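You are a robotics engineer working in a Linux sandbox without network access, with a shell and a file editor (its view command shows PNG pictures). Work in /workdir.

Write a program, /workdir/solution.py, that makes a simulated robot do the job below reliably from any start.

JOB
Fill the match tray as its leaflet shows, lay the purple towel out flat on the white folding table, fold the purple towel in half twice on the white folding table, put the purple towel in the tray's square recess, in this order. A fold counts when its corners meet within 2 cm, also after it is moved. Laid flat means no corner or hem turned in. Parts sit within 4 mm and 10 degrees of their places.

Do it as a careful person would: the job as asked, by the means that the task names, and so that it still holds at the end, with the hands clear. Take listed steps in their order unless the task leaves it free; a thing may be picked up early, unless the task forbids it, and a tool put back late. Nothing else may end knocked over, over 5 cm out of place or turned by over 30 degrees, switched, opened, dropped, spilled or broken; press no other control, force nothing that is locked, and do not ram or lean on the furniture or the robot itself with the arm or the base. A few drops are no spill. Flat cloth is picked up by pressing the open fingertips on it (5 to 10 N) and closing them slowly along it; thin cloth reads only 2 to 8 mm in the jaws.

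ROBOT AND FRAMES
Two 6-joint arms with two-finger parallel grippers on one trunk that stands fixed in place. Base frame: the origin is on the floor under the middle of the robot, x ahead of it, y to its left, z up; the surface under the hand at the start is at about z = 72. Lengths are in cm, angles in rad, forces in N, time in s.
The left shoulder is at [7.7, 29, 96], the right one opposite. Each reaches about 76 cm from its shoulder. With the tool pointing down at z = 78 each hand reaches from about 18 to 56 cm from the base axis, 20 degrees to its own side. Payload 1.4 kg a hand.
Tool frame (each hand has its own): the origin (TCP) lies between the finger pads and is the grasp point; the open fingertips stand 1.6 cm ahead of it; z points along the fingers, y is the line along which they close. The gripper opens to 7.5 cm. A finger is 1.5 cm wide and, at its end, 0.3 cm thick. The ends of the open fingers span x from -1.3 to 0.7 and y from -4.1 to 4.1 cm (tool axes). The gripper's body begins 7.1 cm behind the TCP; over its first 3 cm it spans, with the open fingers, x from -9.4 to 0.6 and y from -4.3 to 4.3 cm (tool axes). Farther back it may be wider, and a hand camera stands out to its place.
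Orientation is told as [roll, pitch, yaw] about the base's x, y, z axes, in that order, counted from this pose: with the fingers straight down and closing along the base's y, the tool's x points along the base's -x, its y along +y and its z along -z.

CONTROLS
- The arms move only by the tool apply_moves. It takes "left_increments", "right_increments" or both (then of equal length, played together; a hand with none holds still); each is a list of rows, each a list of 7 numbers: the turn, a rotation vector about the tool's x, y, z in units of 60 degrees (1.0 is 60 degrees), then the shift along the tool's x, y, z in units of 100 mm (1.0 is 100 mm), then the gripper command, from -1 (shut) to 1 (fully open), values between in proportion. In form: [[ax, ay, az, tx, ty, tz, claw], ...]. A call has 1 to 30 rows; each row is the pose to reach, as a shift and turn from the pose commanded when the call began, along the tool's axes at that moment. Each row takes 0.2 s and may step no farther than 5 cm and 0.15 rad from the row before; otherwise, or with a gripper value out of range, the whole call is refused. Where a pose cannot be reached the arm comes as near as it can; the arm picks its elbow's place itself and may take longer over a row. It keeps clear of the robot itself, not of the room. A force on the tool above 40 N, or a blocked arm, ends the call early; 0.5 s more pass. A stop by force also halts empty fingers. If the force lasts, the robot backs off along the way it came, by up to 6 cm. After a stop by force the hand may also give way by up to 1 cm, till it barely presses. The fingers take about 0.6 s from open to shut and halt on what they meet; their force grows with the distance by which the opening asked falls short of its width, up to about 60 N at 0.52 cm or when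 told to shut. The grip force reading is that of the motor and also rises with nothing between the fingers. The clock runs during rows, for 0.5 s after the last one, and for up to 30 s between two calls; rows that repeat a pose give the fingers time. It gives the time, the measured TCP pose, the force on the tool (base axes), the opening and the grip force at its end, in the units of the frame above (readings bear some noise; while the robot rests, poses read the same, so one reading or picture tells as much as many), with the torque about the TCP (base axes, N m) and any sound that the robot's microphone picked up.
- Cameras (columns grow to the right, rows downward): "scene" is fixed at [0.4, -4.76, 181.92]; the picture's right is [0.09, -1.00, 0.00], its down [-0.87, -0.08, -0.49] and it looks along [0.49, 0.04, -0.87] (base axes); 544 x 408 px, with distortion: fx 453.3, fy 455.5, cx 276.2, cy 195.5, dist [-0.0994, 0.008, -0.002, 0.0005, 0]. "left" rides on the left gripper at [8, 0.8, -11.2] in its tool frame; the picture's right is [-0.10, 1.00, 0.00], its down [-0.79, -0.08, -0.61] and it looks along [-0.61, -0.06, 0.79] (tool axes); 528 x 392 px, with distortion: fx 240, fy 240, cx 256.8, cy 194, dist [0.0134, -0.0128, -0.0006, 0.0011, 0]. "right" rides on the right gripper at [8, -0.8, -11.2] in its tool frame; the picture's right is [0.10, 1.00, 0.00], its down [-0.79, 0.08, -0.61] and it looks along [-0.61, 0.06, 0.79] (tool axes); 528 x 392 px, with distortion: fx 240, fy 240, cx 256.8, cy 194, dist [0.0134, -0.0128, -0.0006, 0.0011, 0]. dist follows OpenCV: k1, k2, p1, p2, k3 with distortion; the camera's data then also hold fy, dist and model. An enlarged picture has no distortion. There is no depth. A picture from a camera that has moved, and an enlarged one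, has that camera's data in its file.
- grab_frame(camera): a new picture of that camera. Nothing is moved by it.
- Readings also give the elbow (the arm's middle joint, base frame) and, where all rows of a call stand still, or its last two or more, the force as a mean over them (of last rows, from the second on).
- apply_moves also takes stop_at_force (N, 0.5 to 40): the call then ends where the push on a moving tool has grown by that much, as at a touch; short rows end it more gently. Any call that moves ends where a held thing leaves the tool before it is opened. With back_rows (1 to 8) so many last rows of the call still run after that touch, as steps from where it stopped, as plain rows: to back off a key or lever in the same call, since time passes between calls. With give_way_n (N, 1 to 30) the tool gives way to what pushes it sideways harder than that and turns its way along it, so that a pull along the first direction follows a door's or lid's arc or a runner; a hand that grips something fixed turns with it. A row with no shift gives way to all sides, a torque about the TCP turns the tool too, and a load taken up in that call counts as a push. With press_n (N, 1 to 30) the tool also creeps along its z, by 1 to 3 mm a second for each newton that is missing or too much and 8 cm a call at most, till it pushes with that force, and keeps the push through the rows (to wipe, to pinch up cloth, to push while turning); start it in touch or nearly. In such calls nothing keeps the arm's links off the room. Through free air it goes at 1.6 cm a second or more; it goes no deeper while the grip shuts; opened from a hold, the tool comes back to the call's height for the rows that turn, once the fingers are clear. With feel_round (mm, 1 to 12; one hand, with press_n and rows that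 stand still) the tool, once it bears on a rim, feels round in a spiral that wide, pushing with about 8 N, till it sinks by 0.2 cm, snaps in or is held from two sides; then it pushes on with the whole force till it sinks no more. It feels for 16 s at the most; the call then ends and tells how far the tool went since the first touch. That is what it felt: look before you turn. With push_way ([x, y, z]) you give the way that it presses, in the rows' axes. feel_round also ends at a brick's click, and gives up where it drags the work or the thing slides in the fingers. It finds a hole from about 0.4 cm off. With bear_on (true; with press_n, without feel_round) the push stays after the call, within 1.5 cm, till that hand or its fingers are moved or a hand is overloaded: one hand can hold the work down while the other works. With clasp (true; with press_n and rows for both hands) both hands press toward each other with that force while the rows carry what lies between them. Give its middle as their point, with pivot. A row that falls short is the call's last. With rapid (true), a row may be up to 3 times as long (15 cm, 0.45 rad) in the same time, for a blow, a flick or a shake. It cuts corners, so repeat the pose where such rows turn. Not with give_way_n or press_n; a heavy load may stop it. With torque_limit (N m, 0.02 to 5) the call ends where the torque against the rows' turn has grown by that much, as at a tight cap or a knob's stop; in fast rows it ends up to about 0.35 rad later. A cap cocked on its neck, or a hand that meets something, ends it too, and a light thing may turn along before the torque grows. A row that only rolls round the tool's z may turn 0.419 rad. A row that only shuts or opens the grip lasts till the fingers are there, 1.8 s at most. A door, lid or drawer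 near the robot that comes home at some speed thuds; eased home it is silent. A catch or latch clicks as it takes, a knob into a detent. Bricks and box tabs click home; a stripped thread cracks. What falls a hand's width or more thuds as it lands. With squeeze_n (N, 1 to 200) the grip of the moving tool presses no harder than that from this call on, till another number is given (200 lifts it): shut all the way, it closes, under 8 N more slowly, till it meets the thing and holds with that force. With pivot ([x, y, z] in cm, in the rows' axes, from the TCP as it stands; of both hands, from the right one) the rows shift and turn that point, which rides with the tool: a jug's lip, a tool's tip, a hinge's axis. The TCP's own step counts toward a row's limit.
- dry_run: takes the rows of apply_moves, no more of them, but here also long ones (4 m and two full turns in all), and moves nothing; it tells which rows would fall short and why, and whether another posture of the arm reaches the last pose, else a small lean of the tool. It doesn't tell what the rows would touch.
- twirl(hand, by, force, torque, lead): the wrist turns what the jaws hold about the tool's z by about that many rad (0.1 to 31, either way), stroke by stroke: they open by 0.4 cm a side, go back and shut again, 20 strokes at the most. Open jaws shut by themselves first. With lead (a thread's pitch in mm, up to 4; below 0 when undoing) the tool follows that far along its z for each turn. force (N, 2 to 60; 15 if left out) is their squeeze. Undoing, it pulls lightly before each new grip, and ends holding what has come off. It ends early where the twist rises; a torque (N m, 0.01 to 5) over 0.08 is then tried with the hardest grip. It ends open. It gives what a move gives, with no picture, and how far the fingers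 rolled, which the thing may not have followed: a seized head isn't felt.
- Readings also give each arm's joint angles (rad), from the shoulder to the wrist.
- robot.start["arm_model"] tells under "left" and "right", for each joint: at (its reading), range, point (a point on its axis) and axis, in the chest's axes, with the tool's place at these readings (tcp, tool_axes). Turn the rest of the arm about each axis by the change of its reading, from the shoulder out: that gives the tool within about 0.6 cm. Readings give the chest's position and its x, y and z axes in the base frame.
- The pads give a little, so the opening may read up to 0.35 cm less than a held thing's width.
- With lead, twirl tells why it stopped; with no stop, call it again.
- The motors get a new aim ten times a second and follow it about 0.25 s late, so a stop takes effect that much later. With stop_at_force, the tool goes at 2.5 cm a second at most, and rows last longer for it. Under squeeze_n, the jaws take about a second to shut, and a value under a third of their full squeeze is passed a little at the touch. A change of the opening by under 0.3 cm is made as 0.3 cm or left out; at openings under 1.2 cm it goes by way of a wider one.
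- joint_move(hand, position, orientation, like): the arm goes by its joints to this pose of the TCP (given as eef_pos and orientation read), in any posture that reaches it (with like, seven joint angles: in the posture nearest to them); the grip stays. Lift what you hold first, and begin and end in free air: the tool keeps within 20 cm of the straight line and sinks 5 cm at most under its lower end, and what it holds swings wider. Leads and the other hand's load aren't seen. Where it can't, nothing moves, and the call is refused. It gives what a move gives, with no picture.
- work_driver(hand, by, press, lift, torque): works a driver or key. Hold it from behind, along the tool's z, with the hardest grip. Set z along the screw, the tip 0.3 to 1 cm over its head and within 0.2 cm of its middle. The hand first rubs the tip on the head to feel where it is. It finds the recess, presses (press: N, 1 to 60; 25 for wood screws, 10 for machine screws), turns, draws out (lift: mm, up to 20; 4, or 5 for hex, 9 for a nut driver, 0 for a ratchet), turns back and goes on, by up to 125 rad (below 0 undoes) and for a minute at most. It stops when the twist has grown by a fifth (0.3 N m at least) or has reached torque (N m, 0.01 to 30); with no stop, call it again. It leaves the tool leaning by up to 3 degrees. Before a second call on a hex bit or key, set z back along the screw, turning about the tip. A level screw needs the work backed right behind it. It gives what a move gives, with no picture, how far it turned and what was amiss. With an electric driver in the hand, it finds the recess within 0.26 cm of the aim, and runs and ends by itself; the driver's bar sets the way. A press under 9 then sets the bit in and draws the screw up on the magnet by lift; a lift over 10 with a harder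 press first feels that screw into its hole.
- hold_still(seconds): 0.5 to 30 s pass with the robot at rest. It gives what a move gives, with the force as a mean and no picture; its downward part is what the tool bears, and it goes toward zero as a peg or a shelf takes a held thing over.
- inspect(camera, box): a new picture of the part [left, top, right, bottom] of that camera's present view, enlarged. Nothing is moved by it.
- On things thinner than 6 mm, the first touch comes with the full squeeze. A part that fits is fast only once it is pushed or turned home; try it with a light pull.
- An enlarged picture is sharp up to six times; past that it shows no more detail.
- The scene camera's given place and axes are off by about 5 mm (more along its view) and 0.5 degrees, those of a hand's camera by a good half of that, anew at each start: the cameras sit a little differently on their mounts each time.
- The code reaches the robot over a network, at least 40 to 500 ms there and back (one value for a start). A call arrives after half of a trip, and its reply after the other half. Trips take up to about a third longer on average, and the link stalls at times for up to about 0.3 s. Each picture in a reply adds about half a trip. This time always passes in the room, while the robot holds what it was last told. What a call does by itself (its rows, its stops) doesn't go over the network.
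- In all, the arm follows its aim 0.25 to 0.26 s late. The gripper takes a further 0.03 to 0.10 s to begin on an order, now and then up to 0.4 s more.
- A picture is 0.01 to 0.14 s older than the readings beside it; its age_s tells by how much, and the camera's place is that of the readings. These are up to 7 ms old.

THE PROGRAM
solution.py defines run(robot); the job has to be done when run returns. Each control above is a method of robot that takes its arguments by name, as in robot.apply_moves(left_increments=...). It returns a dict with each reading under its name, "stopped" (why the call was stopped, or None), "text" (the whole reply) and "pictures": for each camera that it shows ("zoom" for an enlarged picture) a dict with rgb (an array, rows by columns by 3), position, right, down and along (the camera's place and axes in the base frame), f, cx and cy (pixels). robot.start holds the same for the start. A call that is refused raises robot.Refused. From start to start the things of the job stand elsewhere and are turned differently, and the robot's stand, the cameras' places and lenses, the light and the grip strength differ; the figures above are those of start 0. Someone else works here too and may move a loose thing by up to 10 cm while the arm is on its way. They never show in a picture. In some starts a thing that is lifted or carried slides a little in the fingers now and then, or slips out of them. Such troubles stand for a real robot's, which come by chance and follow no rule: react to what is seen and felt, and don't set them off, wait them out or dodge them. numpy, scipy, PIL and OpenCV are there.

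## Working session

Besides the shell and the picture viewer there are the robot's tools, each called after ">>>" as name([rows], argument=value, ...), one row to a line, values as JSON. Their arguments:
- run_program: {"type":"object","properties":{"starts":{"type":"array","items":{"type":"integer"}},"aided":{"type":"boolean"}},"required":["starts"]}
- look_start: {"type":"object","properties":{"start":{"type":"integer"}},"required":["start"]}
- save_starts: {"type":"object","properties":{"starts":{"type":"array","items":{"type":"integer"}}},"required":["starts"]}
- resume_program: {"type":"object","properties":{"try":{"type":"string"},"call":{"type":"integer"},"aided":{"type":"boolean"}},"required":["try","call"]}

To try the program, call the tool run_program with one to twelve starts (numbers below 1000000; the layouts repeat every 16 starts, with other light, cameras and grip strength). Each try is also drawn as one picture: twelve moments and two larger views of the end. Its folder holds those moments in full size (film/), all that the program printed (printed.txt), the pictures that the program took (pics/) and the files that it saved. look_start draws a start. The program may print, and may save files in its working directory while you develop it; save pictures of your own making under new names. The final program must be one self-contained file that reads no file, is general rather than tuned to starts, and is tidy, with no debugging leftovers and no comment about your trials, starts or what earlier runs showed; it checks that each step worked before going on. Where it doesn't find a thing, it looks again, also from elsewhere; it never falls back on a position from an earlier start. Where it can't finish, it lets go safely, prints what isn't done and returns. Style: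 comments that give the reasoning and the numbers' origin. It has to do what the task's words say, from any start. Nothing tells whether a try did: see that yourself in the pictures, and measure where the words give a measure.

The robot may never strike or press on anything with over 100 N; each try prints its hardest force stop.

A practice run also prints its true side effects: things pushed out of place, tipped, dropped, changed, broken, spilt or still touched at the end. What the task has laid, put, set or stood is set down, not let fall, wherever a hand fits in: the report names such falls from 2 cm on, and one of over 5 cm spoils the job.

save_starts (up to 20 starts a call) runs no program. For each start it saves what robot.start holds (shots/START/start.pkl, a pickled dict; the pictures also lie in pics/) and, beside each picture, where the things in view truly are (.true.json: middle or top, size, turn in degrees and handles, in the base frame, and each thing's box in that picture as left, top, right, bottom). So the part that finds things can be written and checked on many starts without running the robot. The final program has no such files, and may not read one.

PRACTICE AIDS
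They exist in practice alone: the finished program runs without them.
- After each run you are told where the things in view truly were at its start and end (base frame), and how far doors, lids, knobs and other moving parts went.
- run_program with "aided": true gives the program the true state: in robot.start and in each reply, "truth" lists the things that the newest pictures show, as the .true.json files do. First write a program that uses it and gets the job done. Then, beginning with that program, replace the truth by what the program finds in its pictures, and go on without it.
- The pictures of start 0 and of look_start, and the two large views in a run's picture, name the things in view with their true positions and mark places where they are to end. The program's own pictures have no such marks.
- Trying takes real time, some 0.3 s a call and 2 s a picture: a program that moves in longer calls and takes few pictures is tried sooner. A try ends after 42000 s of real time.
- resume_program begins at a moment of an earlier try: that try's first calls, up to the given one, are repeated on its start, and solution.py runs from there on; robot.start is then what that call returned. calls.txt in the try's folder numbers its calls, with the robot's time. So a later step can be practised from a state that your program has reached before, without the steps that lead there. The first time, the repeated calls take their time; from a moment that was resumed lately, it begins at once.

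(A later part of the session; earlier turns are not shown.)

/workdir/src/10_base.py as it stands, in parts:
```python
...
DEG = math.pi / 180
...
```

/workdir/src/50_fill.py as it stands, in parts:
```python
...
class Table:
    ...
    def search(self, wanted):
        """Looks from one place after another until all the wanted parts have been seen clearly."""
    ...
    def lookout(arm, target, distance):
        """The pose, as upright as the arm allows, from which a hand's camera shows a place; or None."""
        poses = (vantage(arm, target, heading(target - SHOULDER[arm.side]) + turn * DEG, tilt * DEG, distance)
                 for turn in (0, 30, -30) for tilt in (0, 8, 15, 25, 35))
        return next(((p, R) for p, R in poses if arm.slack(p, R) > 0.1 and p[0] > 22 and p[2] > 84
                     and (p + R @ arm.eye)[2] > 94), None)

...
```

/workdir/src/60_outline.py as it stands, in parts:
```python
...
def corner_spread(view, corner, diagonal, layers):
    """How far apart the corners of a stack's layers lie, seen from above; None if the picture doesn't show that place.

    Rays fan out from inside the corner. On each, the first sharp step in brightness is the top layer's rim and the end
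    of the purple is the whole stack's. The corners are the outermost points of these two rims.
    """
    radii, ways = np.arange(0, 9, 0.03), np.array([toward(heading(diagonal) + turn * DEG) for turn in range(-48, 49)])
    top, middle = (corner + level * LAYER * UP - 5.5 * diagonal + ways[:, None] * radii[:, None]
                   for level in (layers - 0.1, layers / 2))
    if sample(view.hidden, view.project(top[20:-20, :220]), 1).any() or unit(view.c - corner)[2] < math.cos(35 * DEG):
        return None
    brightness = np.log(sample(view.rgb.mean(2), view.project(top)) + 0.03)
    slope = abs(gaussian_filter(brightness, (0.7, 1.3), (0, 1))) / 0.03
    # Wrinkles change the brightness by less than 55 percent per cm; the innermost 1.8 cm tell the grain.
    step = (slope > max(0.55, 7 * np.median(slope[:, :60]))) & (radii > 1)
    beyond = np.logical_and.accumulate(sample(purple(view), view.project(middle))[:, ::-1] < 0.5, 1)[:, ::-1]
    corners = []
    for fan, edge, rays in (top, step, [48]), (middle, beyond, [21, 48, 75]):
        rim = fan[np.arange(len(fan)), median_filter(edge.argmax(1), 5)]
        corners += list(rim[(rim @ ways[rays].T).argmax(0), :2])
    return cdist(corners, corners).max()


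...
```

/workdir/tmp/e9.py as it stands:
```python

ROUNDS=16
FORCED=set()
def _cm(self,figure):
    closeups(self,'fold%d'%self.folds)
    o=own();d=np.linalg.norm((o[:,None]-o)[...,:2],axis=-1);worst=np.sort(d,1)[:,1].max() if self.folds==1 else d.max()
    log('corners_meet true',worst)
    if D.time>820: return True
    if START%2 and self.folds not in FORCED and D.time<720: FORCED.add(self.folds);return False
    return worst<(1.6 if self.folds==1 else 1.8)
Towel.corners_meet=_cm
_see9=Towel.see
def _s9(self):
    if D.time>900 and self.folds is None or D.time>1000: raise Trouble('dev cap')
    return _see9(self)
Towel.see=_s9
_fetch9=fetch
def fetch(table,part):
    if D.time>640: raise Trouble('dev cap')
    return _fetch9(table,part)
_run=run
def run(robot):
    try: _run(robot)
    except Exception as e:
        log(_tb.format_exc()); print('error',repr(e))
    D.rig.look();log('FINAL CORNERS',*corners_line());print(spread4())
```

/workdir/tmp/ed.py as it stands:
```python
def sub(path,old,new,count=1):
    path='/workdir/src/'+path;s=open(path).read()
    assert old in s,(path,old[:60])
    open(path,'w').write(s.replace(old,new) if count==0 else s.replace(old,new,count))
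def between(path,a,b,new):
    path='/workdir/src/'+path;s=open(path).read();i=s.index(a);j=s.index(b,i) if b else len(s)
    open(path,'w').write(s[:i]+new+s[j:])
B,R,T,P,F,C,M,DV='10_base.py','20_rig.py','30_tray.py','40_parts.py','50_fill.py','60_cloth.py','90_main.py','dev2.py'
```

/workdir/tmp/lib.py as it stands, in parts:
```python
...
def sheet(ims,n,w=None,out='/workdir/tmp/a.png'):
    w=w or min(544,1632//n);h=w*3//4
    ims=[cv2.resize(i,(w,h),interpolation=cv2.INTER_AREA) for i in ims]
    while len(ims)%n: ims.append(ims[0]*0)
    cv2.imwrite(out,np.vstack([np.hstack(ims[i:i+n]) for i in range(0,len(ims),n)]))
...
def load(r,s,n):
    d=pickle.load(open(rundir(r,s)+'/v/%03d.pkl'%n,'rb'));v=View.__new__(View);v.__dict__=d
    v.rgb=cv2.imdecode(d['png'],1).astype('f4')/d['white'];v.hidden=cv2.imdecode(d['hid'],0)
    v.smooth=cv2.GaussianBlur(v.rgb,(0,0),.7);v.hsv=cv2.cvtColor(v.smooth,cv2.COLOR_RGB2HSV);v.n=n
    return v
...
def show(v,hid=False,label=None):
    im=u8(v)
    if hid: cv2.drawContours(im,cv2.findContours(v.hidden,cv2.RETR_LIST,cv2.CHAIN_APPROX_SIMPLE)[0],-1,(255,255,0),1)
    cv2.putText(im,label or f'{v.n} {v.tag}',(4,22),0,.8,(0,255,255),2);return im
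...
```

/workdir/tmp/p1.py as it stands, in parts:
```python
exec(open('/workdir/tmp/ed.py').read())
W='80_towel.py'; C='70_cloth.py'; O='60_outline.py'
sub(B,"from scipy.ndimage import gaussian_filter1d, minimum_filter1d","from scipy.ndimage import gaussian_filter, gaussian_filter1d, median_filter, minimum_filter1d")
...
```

```bash
cd /workdir; python3 - <<'E'
exec(open('/workdir/tmp/ed.py').read())
sub('60_outline.py',"math.cos(35 * DEG)","math.cos(28 * DEG)")
sub(F,"for tilt in (0, 8, 15, 25, 35))","for tilt in (0, 8, 15, 25, 35, -10))")
E
cat src/40_parts.py; cat > tmp/q.py <<'E'
exec(open('/workdir/tmp/lib.py').read())
vs=[load(26,121,n) for n in (49,50,51,52)]+[load(15,7,n) for n in (42,45)]+[load(24,101,n) for n in (48,51)]
sheet([show(v) for v in vs],4)
E
python3 tmp/q.py
```

```text
# ---------------------------------------------------------------------------------------------- seeing the parts
# In the leaflet's order. Each part has its half width, its height, its colour (hue, spread, least saturation) and the
# prisms that make its outline: half width, lower and upper end, and whether it bears that colour. The prisms were
# fitted to enlarged pictures, so they allow for the rounded rims.

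BALL = 3.075
CHALK = [(1.10, 2.4, 2.68, True), (1.18, 0.03, 2.35, False)]
KINDS = {
    'white ball': (BALL, 2 * BALL, None, []),
    'red ball': (BALL, 2 * BALL, (2, 13, 0.5), []),
    'yellow ball': (BALL, 2 * BALL, (43, 12, 0.33), []),
    'blue chalk': (1.2, 2.7, (209, 18, 0.3), CHALK),
    'green chalk': (1.2, 2.7, (141, 20, 0.28), CHALK),
    'timer': (1.2, 5.0, (24, 10, 0.36), [(1.19, 4.5, 4.97, True), (1.19, 0.03, 0.5, True)]),
    'pick': (0.8, 4.2, (2, 13, 0.36), [(0.79, 3.0, 4.1, True), (0.78, 0.05, 2.9, False)]),
    'shaper': (1.4, 3.0, (43, 12, 0.28), [(1.39, 0.05, 2.92, True)]),
}


def hull_mask(view, points, margin=0.0):
    """The part of a picture that a convex body with these points covers, with a margin in cm."""
    mask = np.zeros(view.rgb.shape[:2], np.uint8)
    if ((points - view.c) @ view.R[:, 2]).max() > 1:
        hull = cv2.convexHull(np.clip(view.project(points), -9000, 9000).round().astype(np.int32))
        cv2.fillConvexPoly(mask, hull, 1)
        if margin:
            cv2.polylines(mask, [hull], True, 1, int(min(2 * margin * view.scale(points.mean(0)), 200)) + 1)
    return mask


def hull_area(pixels):
    """The area and the middle of the convex hull of some pixels."""
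    m = cv2.moments(cv2.convexHull(np.reshape(pixels, (-1, 2)).astype(np.float32)))
    return m['m00'], np.array([m['m10'], m['m01']]) / max(m['m00'], 1e-9)


class Part:
    """A part and what is known of it: its middle and its own axes (z is its upward axis), or None for both."""

    def __init__(self, name):
        self.name = name
        self.half, self.height, self.colour, self.prisms = KINDS[name]
        self.ball, self.square = not self.prisms, HOLES[name][3]
        self.centre = self.axes = None
        self.likeness, self.refuted = 0.0, []
        self.seated = False

    def seat(self, tray):
        """Where its middle belongs. A ball rests on the rim of its hole, the rest on the tray's floor."""
        u, v, size, _ = HOLES[self.name]
        return tray.point(u, v, TRAY_TOP + math.sqrt(BALL ** 2 - size ** 2) if self.ball else TRAY_FLOOR + self.height / 2)

    def tint(self, view):
        if not self.colour:
            return (ramp(view.hsv[..., 1], 0.4, 0.32) * ramp(view.hsv[..., 2], 0.3, 0.4)).astype(np.float32)
        tint = view.tint(*self.colour, 0.12)
        if self.name == 'shaper':   # its top is a dark disc in a brass ring that may glare, so its patches are filled in
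            for blob in cv2.findContours((tint > 0.3).astype(np.uint8), cv2.RETR_EXTERNAL, cv2.CHAIN_APPROX_SIMPLE)[0]:
                if cv2.contourArea(blob) > 0.25 * hull_area(blob)[0]:
                    cv2.fillConvexPoly(tint, cv2.convexHull(blob), 1.0)
        return tint

    def outline(self, eye):
        """The outline in the part's own axes as seen from the point eye, and which of its points are coloured."""
        if self.ball:
            way, share = unit(eye), BALL / norm(eye)
            across = unit(np.cross(way, [0.1, 1.0, 0.2]))
            edges = ring(np.zeros(3), BALL * math.sqrt(1 - share ** 2), 48) @ np.array([across, np.cross(way, across), way])
            edges[0] += way * BALL * share
            return edges, np.ones(48, bool)
        pieces, coloured = [], []
        for half, low, high, tinted in self.prisms:
            low, high = low - self.height / 2, high - self.height / 2
            rim = oblong(np.zeros(3), (half, half), 0.25) if self.square else ring(np.zeros(3), half, 36)
            near = ((eye - rim[0]) * rim[2]).sum(1) > 0
            # On the near side the outline follows the lower rim, on the far side the upper one.
            rim[0, :, 2] = np.where(near == (eye[2] > high), low, high)
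            own = [rim if tinted else rim[:, near]]
            if self.square:
                radius = half * math.sqrt(2) - 0.05
                sides = sorted((toward((i + 0.5) * math.pi / 2) for i in range(4)),
                               key=lambda side: wrap(heading(eye - radius * side) - heading(eye)))[::3]
            else:
                spread = math.acos(min(1.0, half / max(norm(eye[:2]), 1e-6)))
                sides, radius = [toward(heading(eye) + k * spread) for k in (-1, 1)], half
            if norm(eye[:2]) > 3 * half:
                own += [np.array([[at(radius * side, z)], [UP], [side]])
                        for side in sides for z in np.arange(low + 0.2, high - 0.15, 0.2)]
            pieces += own
            coloured += [tinted] * sum(piece.shape[1] for piece in own)
        return np.concatenate(pieces, 1), np.array(coloured)

    def contour(self, view, centre, axes, coloured_only=False):
        """Points on its outline when it lies so."""
        edges, coloured = self.outline((view.c - centre) @ axes)
        return centre + edges[0][coloured | (not coloured_only)] @ axes.T

    def fit(self, view, centre, axes, shift, turn, reaches):
        """Fits the outline to a picture, given how far the guess may be off in shift and turn (3 numbers each).

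        Returns the middle, the axes and how much of the outline fits.
        """
        tint = self.tint(view)
        if self.name in ('red ball', 'yellow ball', 'shaper'):   # a glossy rim mirrors the table and loses its colour
            tint = cv2.dilate(tint, np.ones((2 * round(0.3 * view.scale(centre)) + 1,) * 2, np.uint8))
        x = np.zeros(6)
        spread = np.maximum(np.r_[shift, turn], 1e-4)
        # The plain body is hard to tell from shadows, so it joins in only for the last, short search.
        for stage in reaches[:-1], reaches[-1:]:
            edges, coloured = self.outline((view.c - centre - x[:3]) @ rot(x[3:]) @ axes)
            if len(stage) > 1:
                edges, coloured = edges[:, coloured], coloured[coloured]

            def model(change):
                moved = edges @ (rot(change[3:]) @ axes).T
                moved[0] += centre + change[:3]
                return view, moved

            def contrast(inner, outer, deep):
                step = np.linalg.norm(inner - outer, axis=-1)
                if not self.colour:
                    return 3 * step * (sample(tint, deep) > 0.5)
                paler = np.linalg.norm(outer / (outer.sum(-1, keepdims=True) + 0.1)
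                                       - inner / (inner.sum(-1, keepdims=True) + 0.1), axis=-1)
                return np.where(coloured[:, None], (step + 2 * paler) / 3 * (sample(tint, deep) > 0.4), step)

            x, quality = fit_edges(model, x, spread, stage, contrast)
        return centre + x[:3], rot(x[3:]) @ axes, quality

    def sightings(self, view, blocked):
        """Where a picture may show the part standing on the table: a list of (likeness, middle, yaw)."""
        if not self.colour:
            return self.pale_sightings(view, blocked)
        mask = ((self.tint(view) > 0.5) & (blocked == 0)).astype(np.uint8)
        mask = cv2.morphologyEx(mask, cv2.MORPH_CLOSE, np.ones((3, 3), np.uint8))
        found = []
        for blob in cv2.findContours(mask, cv2.RETR_EXTERNAL, cv2.CHAIN_APPROX_NONE)[0]:
            area, middle = hull_area(blob)
            if area < 8 or view.rays(middle)[2] > -0.3:
                continue
            level = TABLE + self.height / 2
            centre, yaw = view.on_plane(middle, level), 0.0
            if self.square:
                top = view.on_plane(blob[:, 0], TABLE + self.height)[:, :2]
                yaw = cv2.minAreaRect(top.astype(np.float32))[2] * DEG
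            for _ in range(2):
                expected, own = hull_area(view.project(self.contour(view, centre, rot([0, 0, yaw]), True)))
                centre = centre + view.on_plane(middle, level) - view.on_plane(own, level)
            shape = hull_mask(view, self.contour(view, centre, rot([0, 0, yaw]), True))
            covered = cv2.fillConvexPoly(np.zeros_like(shape), cv2.convexHull(blob), 1)
            found.append(((shape & covered).sum() / max((shape | covered).sum(), 1), centre, yaw))
        return found

    def pale_sightings(self, view, blocked):
        """The white ball has no colour to go by, so every place is tried for a round, faint edge with white inside."""
        corners = view.on_plane([(0, 0), (view.size[0], 0), view.size, (0, view.size[1])], TABLE + BALL)
        chart = Chart(np.maximum(corners.min(0)[:2], (10, -75)), np.minimum(corners.max(0)[:2], (75, 75)), 0.3)
        centres = np.c_[chart.xy.reshape(-1, 2), np.full(chart.xy[..., 0].size, TABLE + BALL)]
        pale = self.tint(view) * (blocked == 0)
        centres = centres[sample(pale, view.project(centres)) > 0.5]
        if not len(centres):
            return []
        ways = (centres - view.c) / np.linalg.norm(centres - view.c, axis=1, keepdims=True)
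        across = np.cross(ways, view.R[:, 1])
        across /= np.linalg.norm(across, axis=1, keepdims=True)
        middle = view.project(centres)
        axes = [view.project(centres + BALL * d) - view.project(centres - BALL * d) for d in (across, np.cross(ways, across))]
        blur, logs = max(0.8, 0.12 * view.scale(np.median(centres, 0))), np.log(view.rgb + 0.1)
        detail = cv2.GaussianBlur(logs, (0, 0), blur) - cv2.GaussianBlur(logs, (0, 0), 3 * blur)    # no soft shadows
        gy, gx = np.gradient(detail, axis=(0, 1))
        # The edge's direction at twice its angle, so that it is the same for a light ball and a dark one.
        grain = np.dstack([(gx * gx - gy * gy).sum(-1), (2 * gx * gy).sum(-1)])
        grain /= (gx * gx + gy * gy).sum(-1, keepdims=True) + np.float32(0.003 / blur) ** 2
        score, inside = np.zeros(len(centres)), np.zeros(len(centres))
        for angle in np.arange(32) * math.pi / 16:
            spoke = (axes[0] * math.cos(angle) + axes[1] * math.sin(angle)) / 2
            tx, ty = (axes[1] * math.cos(angle) - axes[0] * math.sin(angle)).T
            a, b = sample(grain, middle + spoke).T
            agreement = (a * (ty * ty - tx * tx) - 2 * b * tx * ty) / (tx * tx + ty * ty)
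            score += agreement * abs(agreement) / 32
            inside += (sample(pale, middle + 0.7 * spoke) + sample(pale, middle + 0.25 * spoke)) / 64
        score *= ramp(inside, 0.6, 0.9)
        found = []
        for _ in range(3):
            best, place = score.max(), centres[score.argmax()]
            score[np.linalg.norm(centres - place, axis=1) < BALL] = 0
            if best > 0.3:
                centre, _, quality = self.fit(view, place, np.eye(3), [0.5, 0.5, 0.3], [0, 0, 0], (0.5, 0.3, 0.15))
                found.append(((best + quality) / 2, centre, 0.0))
        return found
```

View /workdir/tmp/a.png

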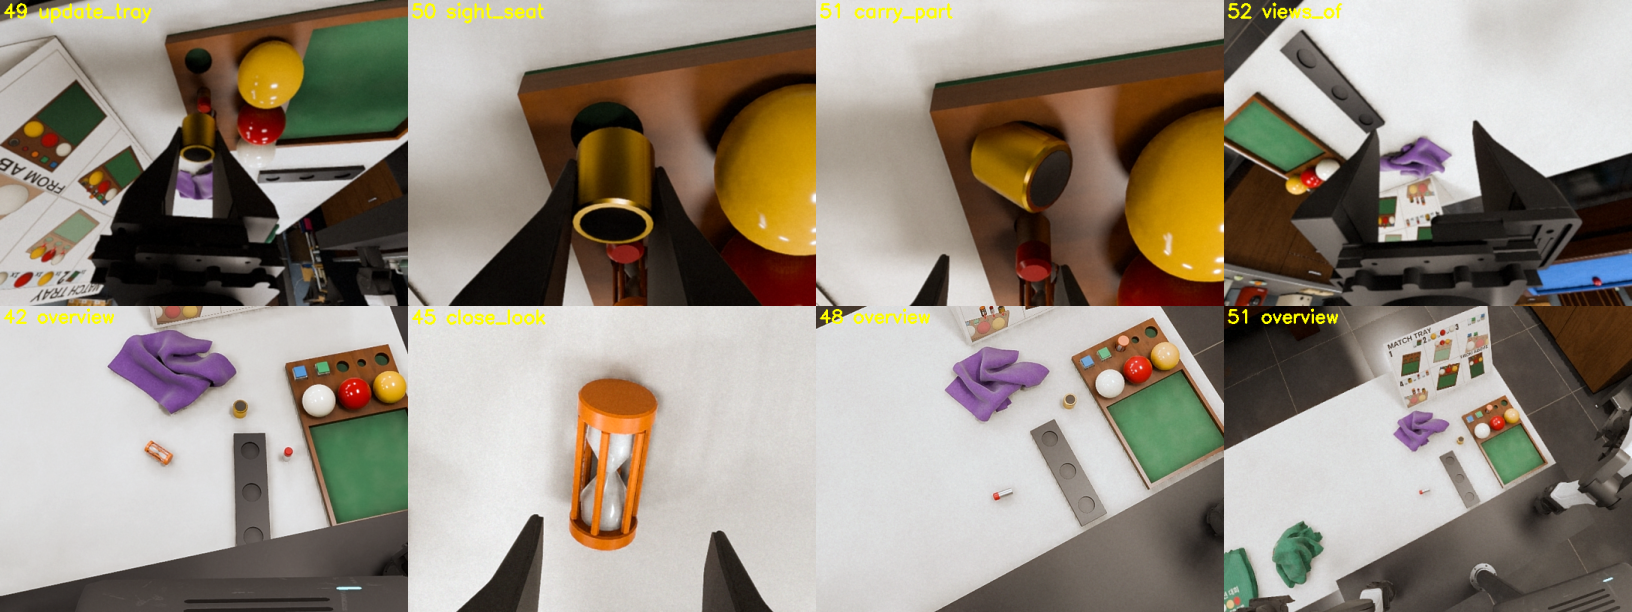

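```bash
cd /workdir; awk '/plan shaper/{f=1} f{print} /check_seated/{if(f)exit}' runs/026_start121/dev.txt | cut -c1-170; cat > tmp/st.py <<'E'
import re,glob,numpy as np
rows=[]
for f in sorted(glob.glob('/workdir/runs/02[0-6]_start*/dev.txt')):
    P=[];name=None
    for l in open(f):
        m=re.search(r'\] plan (.*?) cost',l)
        if m: name=m[1]
        if 'sight_seat' in l: P=[]
        m=re.search(r'push \[(.*?)\]',l)
        if m: P.append(list(map(float,m[1].split())))
        m=re.search(r'seat_in_pocket (\w+) foot z (\S+)',l)
        if m and P: rows.append((f.split('/')[3],name,m[1],float(m[2]),P[0][2],P[-1][2],np.hypot(*P[-1][:2])))
print(len(rows))
for n in sorted({r[1] for r in rows}):
    a=np.array([r[3:] for r in rows if r[1]==n and r[2]=='True']);print(n,len(a),'first',np.percentile(a[:,1],[0,10,50,90,100]).round(2),'last',np.percentile(a[:,2],[0,10,50,90,100]).round(2),'off',np.percentile(a[:,3],[50,90,100]).round(2))
for r in rows:
    if r[2]!='True' or r[5]>-0.95: print(*r[:6],round(r[6],2))
E
python3 tmp/st.py
```

```text
[ 277.4  905 p47] plan shaper cost 2.845 right take yaw/tilt 30.0 22.0 seat put 74.744 22.0
[ 282.2  919 p48]    pfit shaper q 0.887 d [ 0.37  0.29 -0.51]
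[ 282.2  920 p49]    pfit shaper q 0.952 d [0.04 0.05 0.03]
[ 282.2  920 p49] close_look True [ 59.85 -11.07  73.5 ] vs truth [0.05 0.33 0.  ]
[ 287.8  941 p49] take_part [ 0.2  -0.    1.71] gap 2.71
[ 291.2  956 p50] fit q 1.0 dc [ 0.03 -0.01 -0.01] dR [-0.15  0.2   0.04]
[ 293.3  965 p51] fit q 0.361 dc [-0.  0. -0.] dR [ 0.05  0.   -0.14]
[ 293.3  965 p51] sight_seat foot off [-0.38 -0.61  1.31] true [-0.5  -0.55  1.95] lean [ 4.01 13.36]
[ 310.1 1036 p51] seat_in_pocket True foot z -0.68 F [-1.7 -0.2  1.5]
[ 312.6 1047 p52] fit q 0.528 dc [ 0.01 -0.    0.  ] dR [-0.03 -0.    0.1 ]
[ 312.6 1047 p52] check_seated True true off [-0.1  0.   0.5] 46
0
```

```bash
cd /workdir; cat > tmp/st.py <<'E'
import re,glob,numpy as np
rows=[]
for f in sorted(glob.glob('/workdir/runs/0[12]?_start*/dev.txt')):
    name=None;cur=None
    for l in open(f):
        m=re.search(r'\] plan (.*?) cost',l)
        if m: name=m[1]
        m=re.search(r'sight_seat foot off \[(.*?)\] true \[(.*?)\]',l)
        if m: d=float(m[2].split()[2])-float(m[1].split()[2])
        m=re.search(r'p(\d+)\] seat_in_pocket (\w+) foot z (\S+)',l)
        if m: cur=[f.split('/')[3],m[1],name,m[2],float(m[3]),round(d,2)];rows.append(cur)
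        m=re.search(r'check_seated (\w+) true off \[(.*?)\] (\S+)',l)
        if m and cur and len(cur)==6: cur+=[m[1],m[2],m[3]]
print(len(rows))
for n in sorted({r[2] for r in rows}):
    a=np.array([r[4] for r in rows if r[2]==n and r[3]=='True']);print(n,len(a),np.percentile(a,[0,10,50,90,100]).round(2))
for r in rows:
    if r[3]!='True' or r[4]>-0.9 or r[6:7]==['False'] or r[8:9] not in([],['None'],['0'],['1'],['2'],['3']): print(*r)
E
python3 tmp/st.py; grep -n "def fit_edges" -A32 src/30_tray.py | cut -d- -f2-; grep -n "^HOLES" -B6 -A8 src/30_tray.py | cut -d- -f2-
```

```text
295
blue chalk 46 [-1.66 -1.61 -1.46 -1.3  -0.96]
green chalk 46 [-1.75 -1.54 -1.41 -1.23 -0.8 ]
pick 43 [-1.92 -1.68 -1.43 -1.24 -0.76]
shaper 43 [-1.83 -1.69 -1.48 -1.22 -0.68]
timer 44 [-2.42 -1.75 -1.52 -1.32 -1.25]
013_start12 45 pick False -0.415 0.3
013_start12 47 pick False -0.304 0.33
013_start12 49 pick False -0.292 0.22
013_start12 51 pick False -0.328 0.25
013_start14 39 green chalk False -0.192 -0.04
013_start14 41 green chalk False -0.232 0.03
013_start15 30 blue chalk False -0.02 -0.09
013_start15 32 blue chalk False 0.017 -0.13
013_start15 34 blue chalk False 0.028 -0.15
013_start15 46 timer False -0.347 0.31
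013_start15 48 timer False -0.349 0.31
013_start15 55 pick False -0.47 0.58
013_start15 57 pick False -0.479 0.39
013_start8 34 green chalk True -0.802 0.79 False 2.8  0.8  1.35 0
015_start0 39 timer False -0.034 0.31
015_start0 41 timer False -0.037 0.32
015_start1 31 blue chalk False 0.025 -0.22
015_start1 33 blue chalk False 0.025 -0.25
015_start1 35 blue chalk False 0.2 -0.24
015_start11 42 timer False 0.057 -0.15
015_start11 44 timer False 0.287 -0.21
015_start13 36 green chalk False 0.041 -0.11
015_start13 38 green chalk False -0.019 -0.09
015_start3 45 timer False 0.192 -0.05
015_start3 47 timer False 0.183 -0.02
015_start6 34 green chalk False -0.059 -0.08
015_start6 36 green chalk False -0.068 -0.17
015_start9 39 timer False 0.084 0.19
015_start9 41 timer False 0.076 0.22
024_start101 37 green chalk False 0.048 -0.19
024_start103 40 timer False 0.325 0.13
024_start103 47 pick False 0.272 -0.11
024_start105 39 timer False 0.272 0.05
024_start105 41 timer False -0.13 0.09
024_start106 29 blue chalk False -0.084 -0.13
024_start106 36 green chalk False 0.023 -0.14
024_start106 38 green chalk False -0.046 -0.16
024_start107 37 green chalk False 0.009 -0.19
024_start107 39 green chalk False 0.047 -0.12
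024_start111 37 green chalk False -0.5 0.24
024_start111 39 green chalk False -0.483 0.24
024_start111 41 green chalk False -0.162 0.25
024_start96 39 timer False 0.121 0.25
024_start96 41 timer False 0.009 0.35
024_start96 43 timer False 0.023 0.22
024_start96 45 timer False 0.038 0.25
024_start96 49 timer False -0.31 0.46
024_start96 51 timer False -0.315 0.41
026_start112 39 timer False -0.246 0.4
026_start112 41 timer False -0.259 0.38
026_start112 48 pick False -0.08 0.22
026_start112 50 pick False 0.183 0.17
026_start112 53 pick False -0.153 0.18
026_start113 35 green chalk False 0.167 -0.33
026_start113 37 green chalk False 0.184 -0.34
026_start116 35 green chalk False 0.018 -0.18
026_start116 37 green chalk False -0.002 -0.24
026_start116 49 pick True -0.758 -0.64 True -0.1  0.   0.  0
026_start118 30 blue chalk False -0.289 0.08
026_start118 37 green chalk False -0.119 -0.11
026_start118 39 green chalk False -0.178 -0.07
026_start118 41 green chalk False -0.176 -0.05
026_start118 43 green chalk False -0.138 -0.1
026_start119 41 timer False 0.278 -0.05
026_start119 48 pick False 0.25 -0.14
026_start119 55 shaper False 0.201 0.03
026_start121 39 timer False 0.121 0.14
026_start121 51 shaper True -0.68 0.64 True -0.1  0.   0.5 46
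026_start124 40 timer False 0.143 0.02
026_start125 36 green chalk False -0.146 0.04
026_start125 38 green chalk False -0.142 -0.01
026_start125 45 timer False 0.103 0.08
026_start126 47 pick False 0.515 -0.17
026_start126 49 pick False 1.15 -0.13
026_start126 52 pick False 0.395 -0.19
026_start126 54 pick False 0.392 -0.17
30:def fit_edges(model, guess, spread, reaches, contrast):
    """Fits model(x) -> (view, outline) to the picture's edges; spread tells how far x may be from its guess.

    Returns x, and the share of the outline's points in sight that lie on an edge.
    """
    x = guess = np.array(guess, float)
    for reach in reaches:
        view, outline = model(x)
        found, pixels, normals = search_edges(view, outline, reach, contrast)
        scale = view.scale(outline[0].mean(0))
        grain = max(0.5, 0.015 * scale)     # how well one edge point is known, in pixels

        def misfit(x):
            view, outline = model(x)
            return np.r_[((view.project(outline[0]) - pixels) * normals).sum(1)[found] / grain, (x - guess) / spread]

        def loss(z):
            # Edge points that are far off are outliers and lose their weight; the guess keeps its pull.
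            k = np.r_[np.full(found.sum(), max(1.0, reach * scale / 6 / grain) ** 2), np.full(len(x), 1e6)]
            return np.array([k * np.log1p(z / k), 1 / (1 + z / k), np.zeros(len(z))])

        result = least_squares(misfit, x, loss=loss, x_scale=spread, max_nfev=12)
        x = result.x
    view, outline = model(x)
    pixels = view.project(outline[0])
    in_sight = (view.shows(pixels) & (sample(view.hidden, pixels) == 0)).sum()
    return x, (abs(result.fun[:-len(x)]) < 2.5).sum() / max(in_sight, min(0.3 * len(pixels), 36))


def ring(centre, radius, count):
    """The outline of a level circle."""
    outward = np.array([toward(2 * math.pi * (i + 0.5) / count) for i in range(count)])
    return np.array([centre + radius * outward, np.cross(UP, outward), outward])
# ----------------------------------------------------------------------------------------------------- the tray
# In the tray's own axes u runs along it toward the pockets and v to the left. The measures were taken from enlarged
# pictures. Each hole is (u, v, radius or half width, square or not), named after what the leaflet puts in it.

TRAY_HALF, TRAY_TOP, TRAY_FLOOR = (16.8, 10.6), TABLE + 1.8, TABLE + 0.4
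RECESS_U, RECESS_HALF = -6.5, (9.5, 9.8)
82:HOLES = {'white ball': (6.8, 7.0, 2.2, False), 'red ball': (6.8, 0.0, 2.2, False),
         'yellow ball': (6.8, -7.0, 2.2, False), 'blue chalk': (13.8, 8.5, 1.3, True),
         'green chalk': (13.8, 4.1, 1.3, True), 'timer': (13.8, -0.2, 1.3, False), 'pick': (13.8, -4.1, 0.9, False),
         'shaper': (13.8, -8.3, 1.5, False)}


def tray_outline():
    """All edges of the tray's top in its own axes, and which of them are the outer ones."""
    inner = [oblong(at((RECESS_U, 0), TRAY_TOP), RECESS_HALF, 0.7)]
```

```bash
cd /workdir && wc -l src/*.py tmp/hooks.py tmp/e9.py && cat build.sh && cat src/10_base.py
```

```text
   227 src/10_base.py
   326 src/20_rig.py
   364 src/30_tray.py
   192 src/40_parts.py
   497 src/50_fill.py
   148 src/60_outline.py
   316 src/70_cloth.py
   422 src/80_towel.py
    34 src/90_main.py
   111 src/base.py
    46 src/dev.py
    87 src/dev2.py
    72 tmp/hooks.py
    26 tmp/e9.py
  2868 total
#!/bin/bash
# usage: build.sh files...
cat "$@" > /workdir/solution.py
"""Fill the match tray, lay the towel flat, fold it twice and put it in the tray's recess.

Lengths are in cm and angles in rad, in the base frame. The program first calibrates both arms and all three
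cameras on the empty tray. After that it finds every thing afresh before it touches it, and looks at the result
of every step.
"""
import copy
import functools
import heapq
import itertools
import math

import cv2
import numpy as np
from scipy.ndimage import gaussian_filter, gaussian_filter1d, median_filter, minimum_filter1d
from scipy.optimize import least_squares
from scipy.spatial.distance import cdist
from scipy.spatial.transform import Rotation

TABLE = 72.0                        # height of the table top, as the task gives it
UP = np.array([0.0, 0.0, 1.0])
DOWN = np.diag([-1.0, 1.0, -1.0])   # the tool's axes with the fingers straight down
SIDES = ('left', 'right')
DEG = math.pi / 180


class Trouble(Exception):
    """A step did not work out; the text says which."""


# ---------------------------------------------------------------------------------------------------- geometry

def norm(v):
    return float(np.linalg.norm(v))


def unit(v):
    return np.asarray(v, float) / max(norm(v), 1e-9)


def wrap(angle, period=2 * math.pi):
    return (angle + period / 2) % period - period / 2


def rot(vector):
    return cv2.Rodrigues(np.array(vector, float))[0]


def rotvec(matrix):
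    return Rotation.from_matrix(matrix).as_rotvec()


def at(point, z):
    """The point moved to the height z."""
    return np.array([point[0], point[1], z], float)


def heading(v):
    return math.atan2(v[1], v[0])


def toward(angle):
    return np.array([math.cos(angle), math.sin(angle), 0.0])


def attitude(yaw, tilt=0.0):
    """Tool axes with the jaws level, the fingers leaning by tilt from straight down toward the heading yaw."""
    return rot([0, 0, yaw]) @ rot([0, -tilt, 0]) @ DOWN


def hand_yaw(R):
    return heading(R[:, 1]) - math.pi / 2


# -------------------------------------------------------------------------------------------------- kinematics
# The lengths and ranges are those of robot.start["arm_model"], put into closed form: turret, shoulder, elbow,
# wrist pitch, wrist swing and roll. The TCP lies HAND_OFFSET beside the roll axis.

SHOULDER = {'left': np.array([6.0, 30.0, 96.0]), 'right': np.array([6.0, -30.0, 96.0])}
TURRET, UPPER, FORE, FORE_BEND, WRIST, HAND, HAND_OFFSET = 2.0, 26.4, 25.23, 0.2403, 7.4, 16.63, 4.4
LIMITS = np.array([[-2.5, 2.5], [-1.535, 2.059], [0.035, 3.054], [-1.535, 1.535], [-1.535, 1.535], [-2.059, 2.059]])


def solve(side, p, R):
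    """The joint angles for a tool pose, and how far the arm is stretched (1 is straight)."""
    x, z = R[:, 0], R[:, 2]
    w = p - HAND_OFFSET * x - HAND * z - SHOULDER[side]
    turret = math.atan2(w[1], w[0])
    c, s = math.cos(turret), math.sin(turret)
    pitch = math.atan2(z[0] * c + z[1] * s, z[2]) % (2 * math.pi)
    swing = math.asin(max(-1.0, min(1.0, z[1] * c - z[0] * s)))
    r = w[0] * c + w[1] * s - TURRET - WRIST * math.sin(pitch)
    h = w[2] - WRIST * math.cos(pitch)
    d = math.hypot(r, h)
    bend = math.acos(max(-1.0, min(1.0, (d * d - UPPER ** 2 - FORE ** 2) / (2 * UPPER * FORE))))
    shoulder = math.atan2(r, h) - math.atan2(FORE * math.sin(bend), UPPER + FORE * math.cos(bend))
    elbow = bend + FORE_BEND
    axis = np.array([c * math.cos(pitch), s * math.cos(pitch), -math.sin(pitch)])
    roll = math.atan2(-(axis @ R[:, 1]), axis @ x)
    return np.array([turret, shoulder, elbow, wrap(pitch - shoulder - elbow), swing, roll]), d / (UPPER + FORE)


def skeleton(side, q):
    """Shoulder, elbow, wrist, the root of the hand and the TCP as points, and the tool's axes."""
    out = toward(q[0])
    points = [SHOULDER[side] + TURRET * out]
    for length, angle in (UPPER, q[1]), (FORE, q[1] + q[2] - FORE_BEND), (WRIST, q[1] + q[2] + q[3]):
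        points.append(points[-1] + length * (out * math.sin(angle) + UP * math.cos(angle)))
    R = rot([0, 0, q[0]]) @ rot([0, q[1] + q[2] + q[3], 0]) @ rot([-q[4], 0, 0]) @ rot([0, 0, q[5]])
    return np.array(points + [points[-1] + HAND * R[:, 2] + HAND_OFFSET * R[:, 0]]), R


def forward(side, q):
    points, R = skeleton(side, q)
    return points[-1], R


def ease(t):
    return 0.3 * t + 0.7 * t * t * (3 - 2 * t)


def glide(start, end, step=3.0, rows=1):
    """Rows (place, axes, opening) along the straight line between two such poses, eased at both ends.

    step is the mean travel in a row of 0.2 s; the ease makes the fastest row 1.35 times as long.
    """
    turn = rotvec(start[1].T @ end[1])
    n = max(rows, math.ceil(norm(end[0] - start[0]) / step), math.ceil(norm(turn) / min(0.095, step / 15)))
    return [(start[0] + t * (end[0] - start[0]), start[1] @ rot(t * turn), start[2] + t * (end[2] - start[2]))
            for t in ease(np.arange(1, n + 1) / n)]


# ---------------------------------------------------------------------------------------------------- pictures

def table_white(rgb):
    """The colour of the white table in a picture, which is the largest bright grey thing in it."""
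    pixels = rgb.reshape(-1, 3).astype(np.float32)
    low, high = pixels.min(1), pixels.max(1)
    return np.median(pixels[(low >= np.percentile(low, 80)) & (high - low < 0.3 * high)], 0)


def sample(image, pixels, outside=0.0):
    """The image's values at pixel positions of any shape."""
    flat = np.asarray(pixels, np.float32).reshape(-1, 2)
    count = len(flat)
    grid = np.resize(flat, (count // 1000 + 1, 1000, 2))    # remap takes no more than 32767 columns
    values = cv2.remap(image, grid[..., 0], grid[..., 1], cv2.INTER_LINEAR, borderValue=(outside,) * 3)
    return values.reshape((-1,) + image.shape[2:])[:count].reshape(np.shape(pixels)[:-1] + image.shape[2:])


def ramp(values, low, high):
    return np.clip((values - low) / (high - low), 0, 1)


class View:
    """A picture, scaled so that the table is white (1, 1, 1), with the place c and the axes R of its camera."""

    def __init__(self, picture, white):
        self.rgb = picture['rgb'].astype(np.float32) / white
        self.size = np.array(self.rgb.shape[1::-1])
        self.c = np.array(picture['position'], float)
        u, _, v = np.linalg.svd(np.array([picture['right'], picture['down'], picture['along']], float).T)
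        self.R = u @ v
        self.f = float(picture['f'])
        self.K = np.array([[self.f, 0, picture['cx']], [0, picture.get('fy', self.f), picture['cy']], [0, 0, 1.0]])
        self.dist = np.array(picture.get('dist', np.zeros(5)), float)
        self.smooth = cv2.GaussianBlur(self.rgb, (0, 0), 0.7)
        self.hsv = cv2.cvtColor(self.smooth, cv2.COLOR_RGB2HSV)
        self.hidden = np.zeros(self.rgb.shape[:2], np.uint8)    # where the robot itself is in the way

    def moved(self, change):
        """The same picture, its camera turned by change[:3] and shifted by change[3:]."""
        other = copy.copy(self)
        other.R, other.c = rot(change[:3]) @ self.R, self.c + change[3:6]
        return other

    def project(self, points):
        q = (np.asarray(points, float) - self.c) @ self.R
        depth = np.maximum(q[..., 2], 0.5)
        x, y = q[..., 0] / depth, q[..., 1] / depth
        if self.dist.any():
            k1, k2, p1, p2, k3 = self.dist
            r2 = np.minimum(x * x + y * y, 2.2)     # outside the picture the lens polynomial folds back
            g = 1 + r2 * (k1 + r2 * (k2 + r2 * k3))
            x, y = x * g + 2 * p1 * x * y + p2 * (r2 + 2 * x * x), y * g + p1 * (r2 + 2 * y * y) + 2 * p2 * x * y
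        return np.stack([self.K[0, 0] * x + self.K[0, 2], self.K[1, 1] * y + self.K[1, 2]], -1)

    def rays(self, pixels):
        pixels = np.asarray(pixels, float)
        flat = cv2.undistortPoints(pixels.reshape(-1, 1, 2).copy(), self.K, self.dist)[:, 0]
        rays = np.c_[flat, np.ones(len(flat))] @ self.R.T
        return (rays / np.linalg.norm(rays, axis=1, keepdims=True)).reshape(pixels.shape[:-1] + (3,))

    def on_plane(self, pixels, z):
        rays = self.rays(pixels)
        return self.c + rays * ((z - self.c[2]) / np.minimum(rays[..., 2], -1e-3))[..., None]

    def shows(self, pixels, margin=3):
        return ((pixels >= margin) & (pixels <= self.size - 1 - margin)).all(-1)

    def scale(self, point):
        """Pixels per cm at a point."""
        return self.f / max((np.asarray(point) - self.c) @ self.R[:, 2], 1.0)

    def tint(self, hue, spread, saturation, value=0.15):
        """0 to 1 for each pixel: its hue is within spread of hue (degrees), and it is that vivid and bright."""
        h, s, v = cv2.split(self.hsv)
        return (ramp(abs(wrap(h - hue, 360)), spread + 2, spread - 2) * ramp(s, saturation - 0.06, saturation + 0.06)
                * ramp(v, value - 0.04, value + 0.04)).astype(np.float32)


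class Chart:
    """A square grid on a level plane, to look at pictures from straight above. Rows go along x, columns along y."""

    def __init__(self, low, high, cell):
        self.low, self.cell = np.array(low[:2], float), cell
        axes = [np.arange(low[i], high[i], cell) for i in (0, 1)]
        self.xy = np.stack(np.meshgrid(*axes, indexing='ij'), -1)

    def draw(self, view, image, z, outside=0.0):
        return sample(image, view.project(np.dstack([self.xy, np.full(self.xy.shape[:2], z)])), outside)

    def pixels(self, points):
        return ((np.asarray(points)[..., :2] - self.low) / self.cell)[..., ::-1]

    def places(self, pixels):
        return np.asarray(pixels, float)[..., ::-1] * self.cell + self.low
```

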